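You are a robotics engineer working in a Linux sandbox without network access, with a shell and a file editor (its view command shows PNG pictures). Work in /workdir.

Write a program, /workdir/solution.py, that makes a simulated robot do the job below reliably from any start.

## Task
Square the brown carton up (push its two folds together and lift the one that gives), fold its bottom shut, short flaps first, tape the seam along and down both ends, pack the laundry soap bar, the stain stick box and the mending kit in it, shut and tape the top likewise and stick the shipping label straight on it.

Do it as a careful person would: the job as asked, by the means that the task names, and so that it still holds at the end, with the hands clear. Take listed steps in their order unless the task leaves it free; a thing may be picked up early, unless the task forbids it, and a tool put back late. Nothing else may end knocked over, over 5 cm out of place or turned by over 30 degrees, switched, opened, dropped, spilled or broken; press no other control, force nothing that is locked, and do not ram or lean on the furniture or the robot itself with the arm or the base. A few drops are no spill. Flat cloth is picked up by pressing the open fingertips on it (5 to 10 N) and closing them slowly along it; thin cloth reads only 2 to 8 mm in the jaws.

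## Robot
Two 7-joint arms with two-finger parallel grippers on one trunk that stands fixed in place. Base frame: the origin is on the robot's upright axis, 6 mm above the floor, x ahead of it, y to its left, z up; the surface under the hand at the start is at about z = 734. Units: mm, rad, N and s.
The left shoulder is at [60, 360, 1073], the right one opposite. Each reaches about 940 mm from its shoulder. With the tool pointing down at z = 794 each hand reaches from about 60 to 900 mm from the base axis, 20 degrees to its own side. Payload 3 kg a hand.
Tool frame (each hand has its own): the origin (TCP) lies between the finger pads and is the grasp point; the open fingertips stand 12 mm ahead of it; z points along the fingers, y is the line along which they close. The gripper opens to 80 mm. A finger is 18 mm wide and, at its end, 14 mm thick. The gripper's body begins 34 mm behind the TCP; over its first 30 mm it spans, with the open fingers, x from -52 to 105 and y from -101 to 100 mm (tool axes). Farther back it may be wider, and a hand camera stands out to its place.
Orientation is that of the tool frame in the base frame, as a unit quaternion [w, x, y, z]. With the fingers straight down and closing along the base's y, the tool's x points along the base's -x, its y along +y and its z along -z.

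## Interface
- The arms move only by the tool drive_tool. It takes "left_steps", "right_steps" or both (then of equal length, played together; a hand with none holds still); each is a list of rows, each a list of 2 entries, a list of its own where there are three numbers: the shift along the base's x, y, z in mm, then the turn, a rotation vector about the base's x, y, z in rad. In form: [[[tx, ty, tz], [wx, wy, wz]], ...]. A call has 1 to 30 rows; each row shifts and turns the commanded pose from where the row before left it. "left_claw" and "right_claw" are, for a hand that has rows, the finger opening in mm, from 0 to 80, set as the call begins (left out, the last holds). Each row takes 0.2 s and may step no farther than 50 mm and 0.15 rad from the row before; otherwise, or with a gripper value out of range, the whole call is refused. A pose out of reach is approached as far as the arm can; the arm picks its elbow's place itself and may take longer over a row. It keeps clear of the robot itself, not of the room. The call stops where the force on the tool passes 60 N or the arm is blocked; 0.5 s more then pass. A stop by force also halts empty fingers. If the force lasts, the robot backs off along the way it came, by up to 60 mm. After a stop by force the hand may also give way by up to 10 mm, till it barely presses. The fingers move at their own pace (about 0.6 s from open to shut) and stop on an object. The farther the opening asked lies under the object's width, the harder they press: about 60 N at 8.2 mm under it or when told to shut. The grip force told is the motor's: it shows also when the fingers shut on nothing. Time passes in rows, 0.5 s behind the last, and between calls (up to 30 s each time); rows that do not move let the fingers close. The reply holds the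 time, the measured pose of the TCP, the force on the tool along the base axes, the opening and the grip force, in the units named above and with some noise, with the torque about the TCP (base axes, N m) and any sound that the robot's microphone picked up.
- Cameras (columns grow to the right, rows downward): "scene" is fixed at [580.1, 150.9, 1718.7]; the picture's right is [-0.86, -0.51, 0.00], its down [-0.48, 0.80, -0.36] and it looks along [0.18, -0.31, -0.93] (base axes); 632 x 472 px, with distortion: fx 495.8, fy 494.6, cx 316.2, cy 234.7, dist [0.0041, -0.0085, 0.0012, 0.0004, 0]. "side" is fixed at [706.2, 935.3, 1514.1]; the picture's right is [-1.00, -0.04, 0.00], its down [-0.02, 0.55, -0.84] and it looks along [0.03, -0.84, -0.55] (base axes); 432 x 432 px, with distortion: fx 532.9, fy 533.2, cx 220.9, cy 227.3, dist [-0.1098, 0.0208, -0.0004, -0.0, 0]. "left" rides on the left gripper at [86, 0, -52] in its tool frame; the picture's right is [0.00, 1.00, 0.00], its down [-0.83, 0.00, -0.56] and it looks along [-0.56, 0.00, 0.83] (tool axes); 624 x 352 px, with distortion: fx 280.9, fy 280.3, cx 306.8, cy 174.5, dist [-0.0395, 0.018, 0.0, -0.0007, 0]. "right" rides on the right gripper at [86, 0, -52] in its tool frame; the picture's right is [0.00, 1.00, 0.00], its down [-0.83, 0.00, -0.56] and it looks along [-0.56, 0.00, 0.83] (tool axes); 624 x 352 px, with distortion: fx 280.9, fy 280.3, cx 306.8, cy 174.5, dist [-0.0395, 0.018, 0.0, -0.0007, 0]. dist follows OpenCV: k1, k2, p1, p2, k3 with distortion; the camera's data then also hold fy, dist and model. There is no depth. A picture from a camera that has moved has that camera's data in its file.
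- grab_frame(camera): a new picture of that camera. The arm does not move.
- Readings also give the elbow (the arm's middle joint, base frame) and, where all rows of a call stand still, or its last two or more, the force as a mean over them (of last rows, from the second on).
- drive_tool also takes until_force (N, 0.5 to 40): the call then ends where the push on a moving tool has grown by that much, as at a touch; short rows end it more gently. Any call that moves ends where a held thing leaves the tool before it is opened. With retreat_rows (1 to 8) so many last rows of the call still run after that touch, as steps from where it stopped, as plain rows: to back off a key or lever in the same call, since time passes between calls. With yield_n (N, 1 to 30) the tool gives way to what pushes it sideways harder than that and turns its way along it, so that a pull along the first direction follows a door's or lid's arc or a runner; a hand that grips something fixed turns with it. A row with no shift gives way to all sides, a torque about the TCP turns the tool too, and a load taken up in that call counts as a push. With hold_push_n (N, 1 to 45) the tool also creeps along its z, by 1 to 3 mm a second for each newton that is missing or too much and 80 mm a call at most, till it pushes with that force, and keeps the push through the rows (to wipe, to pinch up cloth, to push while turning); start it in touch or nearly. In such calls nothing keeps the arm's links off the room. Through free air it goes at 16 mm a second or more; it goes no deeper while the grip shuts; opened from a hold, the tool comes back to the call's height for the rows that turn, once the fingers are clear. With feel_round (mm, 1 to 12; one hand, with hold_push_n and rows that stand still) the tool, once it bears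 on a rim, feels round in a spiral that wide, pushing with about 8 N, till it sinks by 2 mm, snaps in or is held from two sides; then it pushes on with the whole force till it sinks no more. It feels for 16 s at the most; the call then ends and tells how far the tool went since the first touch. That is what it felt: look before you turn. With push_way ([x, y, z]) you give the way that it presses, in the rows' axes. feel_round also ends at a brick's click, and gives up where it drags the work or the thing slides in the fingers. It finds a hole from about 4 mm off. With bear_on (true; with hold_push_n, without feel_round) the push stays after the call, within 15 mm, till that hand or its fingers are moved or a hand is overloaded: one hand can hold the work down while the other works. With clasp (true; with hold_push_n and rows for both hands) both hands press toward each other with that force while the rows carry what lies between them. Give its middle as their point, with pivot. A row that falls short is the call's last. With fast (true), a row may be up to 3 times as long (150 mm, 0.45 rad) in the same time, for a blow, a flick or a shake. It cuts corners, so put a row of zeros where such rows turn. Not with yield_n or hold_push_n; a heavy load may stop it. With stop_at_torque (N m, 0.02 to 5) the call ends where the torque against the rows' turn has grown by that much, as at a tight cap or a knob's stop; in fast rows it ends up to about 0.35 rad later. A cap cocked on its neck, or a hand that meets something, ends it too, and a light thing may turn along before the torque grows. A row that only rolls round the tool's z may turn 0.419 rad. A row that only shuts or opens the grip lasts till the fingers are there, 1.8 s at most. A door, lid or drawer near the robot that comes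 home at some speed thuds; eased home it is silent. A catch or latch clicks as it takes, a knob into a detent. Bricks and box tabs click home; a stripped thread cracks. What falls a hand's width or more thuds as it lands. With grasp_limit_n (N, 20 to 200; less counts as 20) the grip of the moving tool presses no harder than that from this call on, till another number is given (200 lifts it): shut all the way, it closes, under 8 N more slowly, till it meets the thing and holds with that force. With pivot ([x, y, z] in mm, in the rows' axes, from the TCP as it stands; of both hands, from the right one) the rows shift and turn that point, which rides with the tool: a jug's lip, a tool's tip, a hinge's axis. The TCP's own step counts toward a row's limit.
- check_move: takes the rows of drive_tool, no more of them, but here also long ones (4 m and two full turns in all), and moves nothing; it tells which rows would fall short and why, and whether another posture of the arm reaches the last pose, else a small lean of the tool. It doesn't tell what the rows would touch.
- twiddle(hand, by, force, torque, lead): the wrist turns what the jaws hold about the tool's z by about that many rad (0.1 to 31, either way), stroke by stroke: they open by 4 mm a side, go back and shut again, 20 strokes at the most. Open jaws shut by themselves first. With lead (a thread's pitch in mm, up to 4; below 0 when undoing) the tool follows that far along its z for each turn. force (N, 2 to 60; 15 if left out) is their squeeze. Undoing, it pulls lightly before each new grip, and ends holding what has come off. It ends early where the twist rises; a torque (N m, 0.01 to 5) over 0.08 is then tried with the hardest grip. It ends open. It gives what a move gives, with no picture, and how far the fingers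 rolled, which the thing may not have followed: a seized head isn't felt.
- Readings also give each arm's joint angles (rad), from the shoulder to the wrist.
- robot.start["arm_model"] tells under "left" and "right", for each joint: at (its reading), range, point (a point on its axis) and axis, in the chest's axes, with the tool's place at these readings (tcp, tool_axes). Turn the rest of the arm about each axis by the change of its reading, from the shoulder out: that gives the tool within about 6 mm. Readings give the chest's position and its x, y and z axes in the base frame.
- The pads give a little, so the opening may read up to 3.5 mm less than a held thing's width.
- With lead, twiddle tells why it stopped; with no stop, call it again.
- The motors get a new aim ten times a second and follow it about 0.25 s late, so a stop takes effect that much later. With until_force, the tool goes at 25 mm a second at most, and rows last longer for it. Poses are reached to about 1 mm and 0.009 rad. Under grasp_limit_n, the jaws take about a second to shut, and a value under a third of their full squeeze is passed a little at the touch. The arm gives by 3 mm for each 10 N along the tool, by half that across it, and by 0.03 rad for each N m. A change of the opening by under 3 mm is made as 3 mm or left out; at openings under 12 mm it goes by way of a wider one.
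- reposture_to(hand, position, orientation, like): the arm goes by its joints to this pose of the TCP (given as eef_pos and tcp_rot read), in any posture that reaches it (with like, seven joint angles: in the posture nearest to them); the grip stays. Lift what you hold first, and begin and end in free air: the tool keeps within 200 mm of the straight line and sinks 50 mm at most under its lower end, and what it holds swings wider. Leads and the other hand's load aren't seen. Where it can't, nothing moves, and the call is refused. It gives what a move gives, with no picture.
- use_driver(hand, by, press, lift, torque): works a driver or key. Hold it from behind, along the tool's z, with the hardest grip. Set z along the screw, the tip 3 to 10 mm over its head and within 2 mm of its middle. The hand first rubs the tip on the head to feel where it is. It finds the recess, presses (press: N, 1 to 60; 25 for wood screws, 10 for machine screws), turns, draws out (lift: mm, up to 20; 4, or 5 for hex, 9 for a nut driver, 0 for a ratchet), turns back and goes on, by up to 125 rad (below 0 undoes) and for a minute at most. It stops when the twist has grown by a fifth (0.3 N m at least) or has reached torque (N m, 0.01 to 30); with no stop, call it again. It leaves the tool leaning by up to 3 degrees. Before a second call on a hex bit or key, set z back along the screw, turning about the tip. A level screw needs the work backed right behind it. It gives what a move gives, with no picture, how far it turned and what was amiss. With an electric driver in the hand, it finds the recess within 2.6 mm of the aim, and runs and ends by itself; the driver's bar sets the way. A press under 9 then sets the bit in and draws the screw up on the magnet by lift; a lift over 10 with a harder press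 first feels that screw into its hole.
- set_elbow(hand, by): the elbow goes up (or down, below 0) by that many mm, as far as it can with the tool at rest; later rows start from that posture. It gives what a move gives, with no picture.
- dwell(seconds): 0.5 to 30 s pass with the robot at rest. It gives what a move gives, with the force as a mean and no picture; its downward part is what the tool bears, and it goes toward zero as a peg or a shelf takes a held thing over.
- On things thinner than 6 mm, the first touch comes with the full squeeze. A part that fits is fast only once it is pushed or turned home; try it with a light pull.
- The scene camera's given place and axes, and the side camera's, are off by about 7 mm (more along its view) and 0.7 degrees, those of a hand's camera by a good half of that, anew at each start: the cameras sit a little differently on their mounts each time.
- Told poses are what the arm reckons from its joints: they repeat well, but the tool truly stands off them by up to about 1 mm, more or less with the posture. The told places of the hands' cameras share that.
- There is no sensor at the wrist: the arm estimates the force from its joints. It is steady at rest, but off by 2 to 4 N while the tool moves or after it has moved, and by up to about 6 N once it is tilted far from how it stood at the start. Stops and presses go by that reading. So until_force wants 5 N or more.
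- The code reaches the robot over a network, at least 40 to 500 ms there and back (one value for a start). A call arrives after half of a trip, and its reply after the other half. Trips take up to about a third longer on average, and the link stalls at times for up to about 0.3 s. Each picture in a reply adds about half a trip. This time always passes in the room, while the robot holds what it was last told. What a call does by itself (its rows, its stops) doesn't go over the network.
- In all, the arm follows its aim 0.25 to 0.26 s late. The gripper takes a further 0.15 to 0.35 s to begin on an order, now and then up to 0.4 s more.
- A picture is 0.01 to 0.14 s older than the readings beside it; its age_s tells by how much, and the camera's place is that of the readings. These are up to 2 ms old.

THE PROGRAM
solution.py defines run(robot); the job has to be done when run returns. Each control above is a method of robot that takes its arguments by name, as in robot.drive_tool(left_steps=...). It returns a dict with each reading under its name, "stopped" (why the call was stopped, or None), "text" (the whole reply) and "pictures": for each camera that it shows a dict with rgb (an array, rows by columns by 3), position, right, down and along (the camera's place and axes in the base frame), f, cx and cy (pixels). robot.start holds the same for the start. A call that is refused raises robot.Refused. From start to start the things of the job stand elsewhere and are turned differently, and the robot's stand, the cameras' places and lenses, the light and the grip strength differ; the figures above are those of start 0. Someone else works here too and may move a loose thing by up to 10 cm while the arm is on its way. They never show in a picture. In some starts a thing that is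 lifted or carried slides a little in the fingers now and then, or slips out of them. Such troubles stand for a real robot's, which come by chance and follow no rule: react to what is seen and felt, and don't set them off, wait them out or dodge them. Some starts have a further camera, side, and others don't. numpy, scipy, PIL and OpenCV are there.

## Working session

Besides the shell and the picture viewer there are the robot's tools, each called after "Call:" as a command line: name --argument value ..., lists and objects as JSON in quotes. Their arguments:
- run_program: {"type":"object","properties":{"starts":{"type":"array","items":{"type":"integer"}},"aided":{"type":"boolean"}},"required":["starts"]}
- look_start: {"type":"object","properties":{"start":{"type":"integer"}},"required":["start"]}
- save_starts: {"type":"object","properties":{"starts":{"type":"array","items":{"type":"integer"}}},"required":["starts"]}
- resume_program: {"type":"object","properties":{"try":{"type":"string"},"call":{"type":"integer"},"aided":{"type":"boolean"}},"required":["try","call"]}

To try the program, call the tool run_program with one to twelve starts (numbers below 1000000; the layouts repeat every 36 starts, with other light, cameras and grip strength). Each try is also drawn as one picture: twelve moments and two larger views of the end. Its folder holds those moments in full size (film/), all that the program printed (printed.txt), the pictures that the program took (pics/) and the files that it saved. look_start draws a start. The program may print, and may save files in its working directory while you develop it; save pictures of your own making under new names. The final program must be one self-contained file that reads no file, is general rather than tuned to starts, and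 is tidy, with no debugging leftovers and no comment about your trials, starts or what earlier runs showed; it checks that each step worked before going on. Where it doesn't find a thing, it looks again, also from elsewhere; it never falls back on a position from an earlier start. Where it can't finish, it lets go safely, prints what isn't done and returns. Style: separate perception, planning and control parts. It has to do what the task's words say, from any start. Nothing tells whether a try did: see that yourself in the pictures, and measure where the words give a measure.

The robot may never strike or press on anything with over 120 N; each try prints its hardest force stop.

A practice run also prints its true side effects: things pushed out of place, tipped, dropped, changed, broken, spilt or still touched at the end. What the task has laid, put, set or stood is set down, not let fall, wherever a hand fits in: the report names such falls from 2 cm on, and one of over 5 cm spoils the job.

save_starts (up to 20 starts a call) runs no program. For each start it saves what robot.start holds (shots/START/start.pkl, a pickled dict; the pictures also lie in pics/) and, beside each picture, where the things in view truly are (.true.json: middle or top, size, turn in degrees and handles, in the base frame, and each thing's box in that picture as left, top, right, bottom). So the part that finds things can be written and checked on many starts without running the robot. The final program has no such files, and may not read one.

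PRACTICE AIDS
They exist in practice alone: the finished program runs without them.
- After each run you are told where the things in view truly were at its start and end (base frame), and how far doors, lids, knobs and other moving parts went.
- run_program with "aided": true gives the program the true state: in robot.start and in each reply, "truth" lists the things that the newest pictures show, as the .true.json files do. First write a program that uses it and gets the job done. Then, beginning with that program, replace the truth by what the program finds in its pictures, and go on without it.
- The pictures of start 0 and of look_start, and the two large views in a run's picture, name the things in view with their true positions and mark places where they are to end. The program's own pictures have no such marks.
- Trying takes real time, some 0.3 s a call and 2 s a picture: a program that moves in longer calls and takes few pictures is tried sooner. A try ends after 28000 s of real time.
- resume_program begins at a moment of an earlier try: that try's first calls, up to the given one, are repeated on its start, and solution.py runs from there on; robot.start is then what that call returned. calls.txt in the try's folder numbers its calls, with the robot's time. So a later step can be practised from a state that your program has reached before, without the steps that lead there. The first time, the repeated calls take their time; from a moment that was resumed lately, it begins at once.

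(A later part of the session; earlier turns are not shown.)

```bash
cd /workdir && wc src/* && cat src/00_head.py && cat build
```

```text
  117   509  3621 src/00_head.py
  433  2634 21905 src/10_vision.py
  166  1209  7506 src/20_poses.py
  517  3495 29408 src/25_plan.py
  243  1293 12054 src/30_control.py
  395  1859 18940 src/40_job.py
 1871 10999 93434 total
"""Erect a flat carton, tape its bottom, pack three goods, tape its top and label it.

Parts: measures, perception (hand cameras), planning (reach and clearance),
control (arm motion) and the job itself. Units are mm, N, s and rad; angles
in tables of poses are degrees.
"""
import itertools
from collections import namedtuple

import cv2
import numpy as np
from scipy.optimize import least_squares
from scipy.spatial.transform import Rotation

X, Y, Z = np.eye(3)
HANDS = ("left", "right")
SIDE = {"left": 1, "right": -1}
rad = np.radians


class Failure(Exception):
    """A step of the job cannot be done."""


def vec(*values):
    return np.array(values, float)


def unit(v):
    return np.asarray(v, float) / np.linalg.norm(v)


def turn(rotvec):
    return cv2.Rodrigues(np.asarray(rotvec, float))[0]


def rotvec(matrix):
    return Rotation.from_matrix(matrix).as_rotvec()


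def wrap(angle, period=2 * np.pi):
    return (angle + period / 2) % period - period / 2


def axes(z, x):
    """The rotation with that z axis whose x axis is nearest to x."""
    z = unit(z)
    x = unit(x - z * np.dot(x, z))
    return np.c_[x, np.cross(z, x), z]


class Pose:
    """A place p and a rotation R; calling it maps local points to its parent's frame."""

    def __init__(self, p, R=np.eye(3)):
        self.p, self.R = np.asarray(p, float), R

    def __call__(self, *point):
        return self.p + np.asarray(point[0] if len(point) == 1 else point, float) @ self.R.T

    def __matmul__(self, other):
        return Pose(self(other.p), self.R @ other.R)

    def __add__(self, shift):
        return Pose(self.p + shift, self.R)

    def local(self, point):
        return (np.asarray(point, float) - self.p) @ self.R

    def inverse(self):
        return Pose(-self.p @ self.R, self.R.T)

    def toward(self, other, part):
        return Pose(self.p + part * (other.p - self.p), turn(part * rotvec(other.R @ self.R.T)) @ self.R)

    @property
    def yaw(self):
        return np.arctan2(self.R[1, 0], self.R[0, 0])


def flat(x, y, z, yaw):
    return Pose((x, y, z), turn(Z * yaw))


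def block(x, y, z):
    """The corners of the box with those three ranges."""
    return np.array(list(itertools.product(x, y, z)), float)


def drum(x, y, radius, heights):
    angles = np.linspace(0, 2 * np.pi, 28, endpoint=False)
    return np.array([(x + radius * np.cos(a), y + radius * np.sin(a), z) for a in angles for z in heights])


# ----------------------------------------------------------------------------
# Measures of the hand and of the things
# ----------------------------------------------------------------------------

DOWN = axes(-Z, -X)
FINGERTIP = 12
CAMERA = Pose((86, 0, -52), np.c_[Y, unit((-.8275, 0, -.5615)), unit((-.5615, 0, .8275))])

CARTON, GUN, LABEL, BOARD = "carton", "tape gun", "shipping label", "instruction board"
SOAP, STICK, KIT = "laundry soap bar", "stain stick box", "mending kit"
GOODS = {SOAP: vec(95, 50, 34), STICK: vec(100, 36, 36), KIT: vec(85, 52, 28)}

# The standing carton's frame lies on the table under its middle, x along the seam.
HALF_LONG, HALF_WIDE, OPEN_HEIGHT, SHUT_HEIGHT, FLAP = 124, 89, 189, 105.5, 85
# The flat carton's frame lies under the middle of its lower long wall, y toward the left fold.
LEFT_FOLD, RIGHT_FOLD, HALF_TUBE = 120, -290, 136.5

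# The gun's frame lies on the table under its middle, x toward its head.
GUN_GRASP, GUN_ROLLER, GUN_HUB = vec(-40, -18, 29), vec(141, -50, 29), vec(39, 9, 54)

# The label's frame lies on the table under its middle, x from its free end to the feeder.
LABEL_LONG, LABEL_WIDE, FEEDER_HEIGHT = 114, 76, 75

#!/usr/bin/env python3
"""build [final] [last=N] [from=RUNPREFIX:STEP] [extra=file]"""
import sys,glob,pickle
a=dict(x.split('=') if '=' in x else (x,1) for x in sys.argv[1:])
s=''.join(open(f).read() for f in sorted(glob.glob('/workdir/src/*.py')))
if 'final' not in a:
    R=None
    if 'from' in a:
        r,k=a['from'].split(':'); d=glob.glob(f'/workdir/runs/{r}')+glob.glob(f'/workdir/runs/{r}*'); R=pickle.load(open(f'{d[0]}/state{k}.pkl','rb')); print('resume',d[0].split('/')[-1],'call',R['call'])
    s+=f"\n\narray=np.array\nRESUME={R!r}\nLAST={a.get('last',99)}\nWHY=0\nTRACE={open('/workdir/dev/trace.txt').read().split()!r}\n"
    if 'extra' in a: s+=open(a['extra']).read()
    s+=open('/workdir/dev/hooks.py').read()
compile(s,'solution.py','exec'); open('/workdir/solution.py','w').write(s)
```

```bash
cd /workdir && cat src/40_job.py
```

```text
# ----------------------------------------------------------------------------
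# The job
# ----------------------------------------------------------------------------

def needed(plan, what):
    if plan is None:
        raise Failure(f"no way was found to {what}")
    return plan


def both(frame, pose_of, stations):
    return {hand: [frame @ pose_of(hand, station) for station in stations] for hand in HANDS}


class Job:
    def __init__(self, robot):
        self.scene = Scene()
        self.planner = Planner(robot.start, self.scene)
        self.arms = Arms(robot, self.planner)
        self.eyes = Eyes(robot, self.arms)
        self.gun_home = None
        self.packer = None

    @property
    def carton(self):
        return self.scene.poses[CARTON]

    def steps(self):
        return [("find the things", self.eyes.survey),
                ("square the carton up", self.square_up),
                ("stand it bottom up", self.stand_up),
                ("fold the bottom's short flaps", lambda: self.fold_short_flaps(OPEN_HEIGHT)),
                ("fold the bottom's long flaps", lambda: self.fold_long_flaps(OPEN_HEIGHT)),
                ("tape the bottom", lambda: self.tape(OPEN_HEIGHT)),
                ("turn the carton over", self.turn_over),
                ("pack the goods", self.pack),
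                ("fold the top's short flaps", lambda: self.fold_short_flaps(SHUT_HEIGHT)),
                ("fold the top's long flaps", lambda: self.fold_long_flaps(SHUT_HEIGHT)),
                ("tape the top", lambda: self.tape(SHUT_HEIGHT)),
                ("stick the label on", self.stick_label)]

    # Sliding things along the table

    def drag(self, stroke, force):
        self.arms.travel(stroke, *[self.arms.parking(hand) for hand in HANDS if hand != stroke.hand], above=40)
        self.arms.go(stroke.hand, stroke.poses[0] + 3 * Z, step=8, rest=2)
        if self.arms.press(stroke.hand, force, 14):
            self.arms.shift([stroke.hand], stroke.poses[-1].p - stroke.poses[0].p, step=10)
        self.arms.shift([stroke.hand], 60 * Z, step=20)

    def make_room(self):
        """Shifts the flat carton, and what else is in the way, till the hands fit beside its folds."""
        for _ in range(5):
            plan = self.planner.squaring([0 * X])
            if plan:
                return plan
            in_the_way, plan = self.planner.making_room()
            for name in in_the_way:
                if name == GUN:
                    self.lay_gun_aside(plan.strokes)
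                else:
                    self.drag(needed(self.planner.dragging_aside(name, plan.strokes), f"move the {name} aside").strokes[0], 4)
                    self.eyes.seek(name)
            if not in_the_way:
                self.drag(needed(self.planner.flat_carton_press(plan.option[0]), "shift the carton").strokes[0], 6)
                self.scene.poses[CARTON] = self.carton @ Pose(plan.option[0])
            self.look_over_flat_carton()
        raise Failure("no room could be made beside the carton's folds")

    def look_over_flat_carton(self):
        self.arms.travel(*[Stroke(hand, [viewing(self.carton(0, y, 0), 0, 66, 360)]) for hand, y in zip(HANDS, (130, -270))])
        self.eyes.update([self.eyes.snap(hand) for hand in HANDS], CARTON, GUN, *GOODS)

    # Squaring

    def square_up(self):
        for _ in range(5):
            plan = self.make_room()
            self.arms.travel(*plan.strokes[1:3], above=110)
            if not self.eyes.update([self.eyes.snap(hand) for hand in HANDS], CARTON, GUN, *GOODS):
                self.open_out(*plan.option[1:])
                return self.set_creases(plan.option[1])
        raise Failure("the things round the carton do not stay put")

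    def open_out(self, x, slide):
        """Pushes the folds together and lifts the right one till the walls stand upright."""
        def folds(angles, off=0.):
            return both(self.carton, lambda hand, angle: raising(x, angle, slide, off)[hand], angles)

        self.arms.move({hand: [way[0] + 12 * Z] for hand, way in folds([2], 16).items()}, step=12)
        self.arms.move(folds([2], 16), step=4)
        self.arms.move(folds([2]), step=3)
        self.arms.move(folds(np.linspace(4, 80, 30)))
        self.scene.set_carton(self.carton @ Pose(-Y * slide), Planner.TUBE)

    def set_creases(self, x):
        """Racks the opened tube past square, one way or the other, until it rests square."""
        arms, angle = self.arms, 80
        for hold, tolerance in ((60, 2), (90, 2.5), (120, 4), (120, 6)):
            arms.go("right", self.carton @ racking(x, angle), step=3, twist=.04)
            if angle < 90:
                self.rack_over(x, angle, hold)
            else:
                arms.go("right", *[self.carton @ racking(x, a) for a in np.linspace(angle, 90 - (angle - 90) * (hold - 90) / 30, 5)], step=8)
                arms.shift(["right"], 24 * Z, step=3)
            arms.shift(["right"], 50 * Z, step=25)
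            pose, angle = needed(fit_tube(self.eyes.round_carton(80), self.carton), "see the opened carton")
            self.scene.set_carton(pose, Planner.TUBE)
            if abs(angle - 90) < tolerance:
                return
            left, right = Stroke("left", [pose @ backing(x, angle, 14)], 36), Stroke("right", [pose @ racking(x, angle, 3, 6)])
            arms.travel(left if angle < 90 else arms.parking("left"), right, above=50)
            if angle < 90:
                arms.go("left", *left.poses, pose @ backing(x, angle, 2), step=6)
            arms.go("right", *right.poses, step=10)
        raise Failure("the carton does not stay square")

    def rack_over(self, x, angle, hold):
        arms, tube, angles = self.arms, self.carton, np.linspace(angle, 100, 9)
        arms.move({"left": [tube @ backing(x, a) for a in angles], "right": [tube @ racking(x, a) for a in angles]}, step=8)
        arms.go("left", *[arms.aim["left"] + tube.R @ away for away in (vec(0, 55, 110), vec(0, 165, 170))], step=25)
        arms.go("right", *[tube @ racking(x, a) for a in range(105, 136, 5)], step=10)
        arms.wait(hold)
        arms.go("right", *[tube @ racking(x, a, 6, 0) for a in range(130, 79, -5)], step=10)

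    # Turning the carton

    def tumble(self, plan, size):
        """Clasps the carton between the hands, gives it a quarter turn and sets it down."""
        goal, way, contact, roll = plan.option
        grip = Pose(contact, turn(Y * rad(roll)))
        resting = tumbling(self.carton, goal, size, way, 0)

        def clasp(middles, off):
            return {hand: [middle @ grip @ clasping(hand, size[1] / 2 + off) for middle in middles] for hand in HANDS}

        def squeeze():
            return (self.arms.force("left") - self.arms.force("right")) @ self.carton.R[:, 1] / 2

        self.arms.travel(*plan.strokes[1:3])
        self.arms.move(clasp(resting[:1], 6), step=6, rest=2)
        free = squeeze()
        for off in range(-5, -18, -2):
            self.arms.move(clasp(resting[:1], off), step=3, rest=2)
            if squeeze() - free > 6.5:
                break
        else:
            raise Failure("the hands do not get hold of the carton")
        self.arms.move(clasp(tumbling(self.carton, goal, size, way, 20), off), step=20, twist=.09)
        self.arms.move(clasp([resting[-1] + -1.5 * Z], off), step=3)
        self.arms.move(clasp([resting[-1] + -1.5 * Z], 22), step=5)
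        self.scene.set_carton(goal, size[::-1])

    def stand_up(self):
        self.tumble(needed(self.planner.standing_up(), "stand the carton up"), Planner.TUBE)
        self.scene.set_carton(self.carton @ flat(0, 0, 0, np.pi / 2), Planner.STANDING + FLAP * Z)
        self.eyes.measure_standing(OPEN_HEIGHT, (0, 0), (0, 0))

    def turn_over(self):
        plan = needed(self.planner.flipping(0), "turn the carton over")
        self.tumble(plan, Planner.STANDING)
        self.tumble(needed(self.planner.flipping(1, plan.option[1]), "turn the carton over"), Planner.STANDING[::-1])
        self.eyes.measure_standing(SHUT_HEIGHT, (0, 0), (0, 0))
        goal, self.packer = needed(self.planner.packing_place(), "reach into the carton").option
        self.swing_to(goal, SHUT_HEIGHT)
        self.eyes.measure_standing(SHUT_HEIGHT, (0, 0), (0, 0))

    def swing_to(self, goal, height):
        """Slides and turns the standing carton by one of its raised long flaps."""
        stroke = needed(self.planner.turning(goal, height), "turn the carton round").strokes[0]
        hand = stroke.hand
        self.arms.travel(stroke, *[self.arms.parking(other) for other in HANDS if other != hand], above=55)
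        self.arms.go(hand, stroke.poses[0], step=15)
        self.arms.jaws(hand, 0, limit=25)
        self.arms.go(hand, *stroke.poses, step=18, twist=.1)
        self.arms.jaws(hand, 40)
        self.arms.shift([hand], 60 * Z, step=25)
        self.scene.poses[CARTON] = goal

    # Flaps

    def fold_short_flaps(self, height):
        """Bends each short flap far in, for as long as it takes to rest level."""
        arms, hands = self.arms, HANDS
        facing = {hand: self.planner.short_flap_facing(hand, self.carton) for hand in HANDS}

        def flaps(angles):
            return {hand: [self.carton @ on_short_flap(hand, facing[hand], height, angle) for angle in angles] for hand in hands}

        for bend, hold in ((152, 3), (158, 10), (165, 30), (168, 90)):
            arms.travel(*[Stroke(hand, way) for hand, way in flaps((-22, 90, 160)).items()], above=60)
            arms.move(flaps([-22]), step=20)
            arms.move(flaps(np.linspace(-10, bend, 22)))
            arms.wait(hold)
            arms.move(flaps(range(140, 49, -15)))
            arms.shift(hands, 90 * Z, step=25)
            views = self.eyes.measure_standing(height, (0, 0))[1]
            hands = [hand for hand in HANDS if short_flap_angle(views, self.carton, height, SIDE[hand]) < 88]
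            if not hands:
                return
        raise Failure("the short flaps do not stay folded")

    def fold_long_flaps(self, height):
        def flaps(angles, radius=55):
            return both(self.carton, lambda hand, angle: on_long_flap(hand, height, angle, radius), angles)

        self.swing_to(needed(self.planner.taping_place(height), "tape the carton").option, height)
        self.eyes.measure_standing(height, (0, 0))
        self.arms.travel(*[Stroke(hand, way, 60) for hand, way in flaps((-28, 95), 65).items()])
        self.arms.move(flaps(range(-10, 31, 8), 62), rest=2)
        self.arms.move(flaps(np.linspace(38, 97, 9)), rest=2)
        self.arms.wait(15)
        self.arms.move(flaps(range(85, 9, -15)))
        self.arms.shift(HANDS, 60 * Z, step=25)
        self.eyes.measure_standing(height, (50, 50))

    # Tape

    def take_gun(self):
        """Grips the gun by its handle and lifts it; gives the hand's pose in the gun's frame."""
        for _ in range(5):
            plan = needed(self.planner.gun_grip(), "take the tape gun")
            self.arms.travel(plan.strokes[0])
            if self.eyes.update([self.eyes.snap("right")], GUN):
                self.gun_home = None
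                continue
            grip = self.scene.poses[GUN] @ plan.option
            self.arms.go("right", grip + 45 * Z, grip, step=12)
            self.arms.jaws("right", 0)
            if 16 < self.arms.gap("right") < 28:
                self.eyes.snap("right")
                self.gun_home = self.gun_home or self.scene.poses[GUN]
                self.arms.shift(["right"], 90 * Z, step=20)
                return plan.option
            self.arms.jaws("right", 56)
            self.arms.shift(["right"], 90 * Z, step=20)
        raise Failure("the tape gun could not be gripped")

    def put_gun(self, place, hold):
        stroke = Stroke("right", [place @ hold], 22, carried(GUN_BALLS, hold.inverse()))
        self.arms.travel(stroke, above=50, without=[GUN], twist=.11, open_jaws=False)
        self.arms.go("right", place @ hold + 10 * Z, step=12)
        self.arms.go("right", place @ hold + -1 * Z, step=3)
        self.arms.jaws("right", 56)
        self.arms.shift(["right"], 90 * Z, step=25)
        self.scene.poses[GUN] = place

    def lay_gun_aside(self, strokes):
        hold, gun = self.take_gun(), self.scene.poses[GUN]
        places = [gun + distance * vec(-.3, -1, 0) for distance in range(20, 131, 10)]
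        self.put_gun(next((place for place in places if self.planner.room_left_by(GUN, place, strokes) > 20), places[-1]), hold)

    def tape(self, height):
        arms, top = self.arms, self.carton + Z * height

        def roll(stations, step):
            arms.go("right", *[top @ gun_at(*station) @ hold for station in stations], step=step, twist=.05, rest=2)

        arms.travel(Stroke("left", [top @ straddling(0), top @ steadying(0)]), arms.parking("right"), above=95)
        arms.go("left", top @ straddling(10), step=10)
        arms.go("left", top @ straddling(-11), step=4, rest=2)
        self.scene.set_carton(self.carton, (2 * HALF_LONG, 2 * HALF_WIDE, height))
        hold = self.take_gun()
        place = self.scene.poses[GUN]
        stroke = self.planner.tape_stroke(self.carton, height, hold)
        arms.travel(stroke, without=[GUN], twist=.11, open_jaws=False)
        self.eyes.snap("right")
        roll(TAPE_APPROACH, 25)
        free = arms.force("right")[2]
        roll(TAPE_UP, 4)
        top += Z * np.clip((arms.force("right")[2] - free - 10) / 2.2, -6, 6)
        arms.go("left", top @ straddling(15), top @ straddling(40) + top.R @ vec(0, 70, 0), top @ steadying(25), jaws={"left": 60}, step=20)
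        arms.go("left", self.carton @ steadying(height - 4), step=5, rest=2)
        roll(TAPE_ALONG, 9)
        roll(TAPE_DOWN, 4)
        arms.heard = ""
        roll(TAPE_CUT, 5)
        roll(TAPE_LEAVE[:1], 5)
        roll(TAPE_LEAVE[1:], 25)
        if "snap" not in arms.heard:
            raise Failure("the tape was not cut")
        self.put_gun(place if height == OPEN_HEIGHT else self.gun_home, hold)
        arms.shift(["left"], 60 * Z, step=20)
        self.eyes.measure_standing(height)

    # Packing

    def pack(self):
        waiting = list(GOODS)
        self.inside = self.look_inside()
        for _ in range(14):
            if not waiting:
                return
            names = waiting[:-1] or waiting
            plans = {name: self.planner.good_grip(self.packer, name) for name in names}
            name = next((name for name in names if plans[name]), None)
            if name is None:
                self.drag(needed(self.planner.dragging_free(self.packer, names[0]), f"take the {names[0]}").strokes[0], 4)
                self.eyes.seek(names[0])
            elif self.take_good(name, plans[name], waiting) and self.stow(name, plans[name].option[1]):
                waiting.remove(name)
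                del self.scene.poses[name]
        raise Failure("not packed: " + ", ".join(waiting))

    def take_good(self, name, plan, loose):
        arms, hand, (end, lean, play) = self.arms, self.packer, plan.option
        arms.travel(plan.strokes[0], *[arms.parking(other) for other in HANDS if other != hand])
        known = self.scene.poses[name]
        if self.eyes.update([self.eyes.snap(hand)], *loose):
            return False
        pose = self.scene.poses[name]
        grip = flat(*pose.p, known.yaw + wrap(pose.yaw - known.yaw, np.pi) + end) @ holding_good(name, lean)
        arms.go(hand, grip + 60 * Z, grip + 30 * Z, step=20, rest=1)
        held = not arms.go(hand, grip, step=4, until_force=7) and self.grip_gently(hand, GOODS[name][1], name == SOAP)
        if not held:
            arms.jaws(hand, GOODS[name][1] + play)
        arms.shift([hand], 40 * Z, step=10, grasp_limit_n=22)
        return held

    def grip_gently(self, hand, width, firm):
        """Closes the jaws bit by bit till they just hold, so that a light box is not dented."""
        if firm:
            self.arms.jaws(hand, width - 2.5)
            return self.arms.squeeze(hand) > 8
        ask = width + 1
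        for _ in range(10):
            self.arms.jaws(hand, width + 4.5)
            self.arms.jaws(hand, ask)
            force, gap = self.arms.squeeze(hand), self.arms.gap(hand)
            if force > 3.5:
                return True
            if gap < width - 3:
                break
            ask = gap - .65 if force < .5 else gap + force / 10 - .55
        return False

    def stow(self, name, lean):
        hand, size = self.packer, GOODS[name]
        way = [self.carton @ stowing(name, up) for up in (215, 48 - 1.4 * lean, 0)]
        load = carried(edge_balls(size, 0), holding_good(name, lean).inverse())
        self.arms.travel(Stroke(hand, way, size[1], load), without=[name], twist=.11, open_jaws=False)
        self.eyes.snap(hand)
        self.arms.go(hand, way[1], step=12, rest=1)
        self.arms.go(hand, way[2], step=2.5, until_force=7)
        self.arms.jaws(hand, size[1] + 7)
        self.arms.go(hand, way[0], step=12)
        before, self.inside = self.inside, self.look_inside()
        return new_in_carton(before, self.inside, self.carton, name) > .4

    def look_inside(self):
        return needed(self.eyes.look(self.carton.p, {self.packer: (0, 30, -30)}, 84, 340) or None, "look into the carton")[0]

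    # Label

    def stick_label(self):
        arms = self.arms
        self.eyes.seek(LABEL)
        plan = needed(self.planner.labelling(), "take the label")
        (hand, swing), stroke = plan.option, plan.strokes[0]
        peel = [self.scene.poses[LABEL] @ pose for pose in peeling(swing)]
        spot = self.planner.label_spot(1)
        lay = [spot @ pose for pose in laying(swing)]
        arms.travel(stroke, *[arms.parking(other) for other in HANDS if other != hand])
        arms.go(hand, peel[1], step=8)
        arms.jaws(hand, 0, limit=25)
        arms.go(hand, *peel[2:], step=5)
        arms.travel(Stroke(hand, lay, 0, LABEL_BALLS), twist=.1, open_jaws=False)
        self.eyes.snap(hand)
        arms.go(hand, *lay, step=4, rest=2)
        arms.jaws(hand, 14)
        arms.shift([hand], -25 * lay[-1].R[:, 2], step=4)
        arms.shift([hand], 50 * Z, step=15)
        arms.travel(Stroke(hand, [spot @ pressing(X * 38, 0)], 24), above=30)
        for x in (38, 0, -38):
            arms.go(hand, spot @ pressing(vec(x, 0, 18), 0), step=20)
            arms.go(hand, spot @ pressing(vec(x, 0, -5), 0), step=5, rest=2)
            arms.go(hand, spot @ pressing(vec(x, 0, 18), 0), step=20)
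        self.eyes.measure_standing(SHUT_HEIGHT)

    def withdraw(self):
        self.arms.park(*HANDS)


def run(robot):
    job = Job(robot)
    steps = job.steps()
    for done, (_, step) in enumerate(steps):
        try:
            step()
        except (Failure, robot.Refused) as trouble:
            print(f"Stopped: {trouble}. Not done: " + "; ".join(name for name, _ in steps[done:]) + ".")
            break
    job.withdraw()
```

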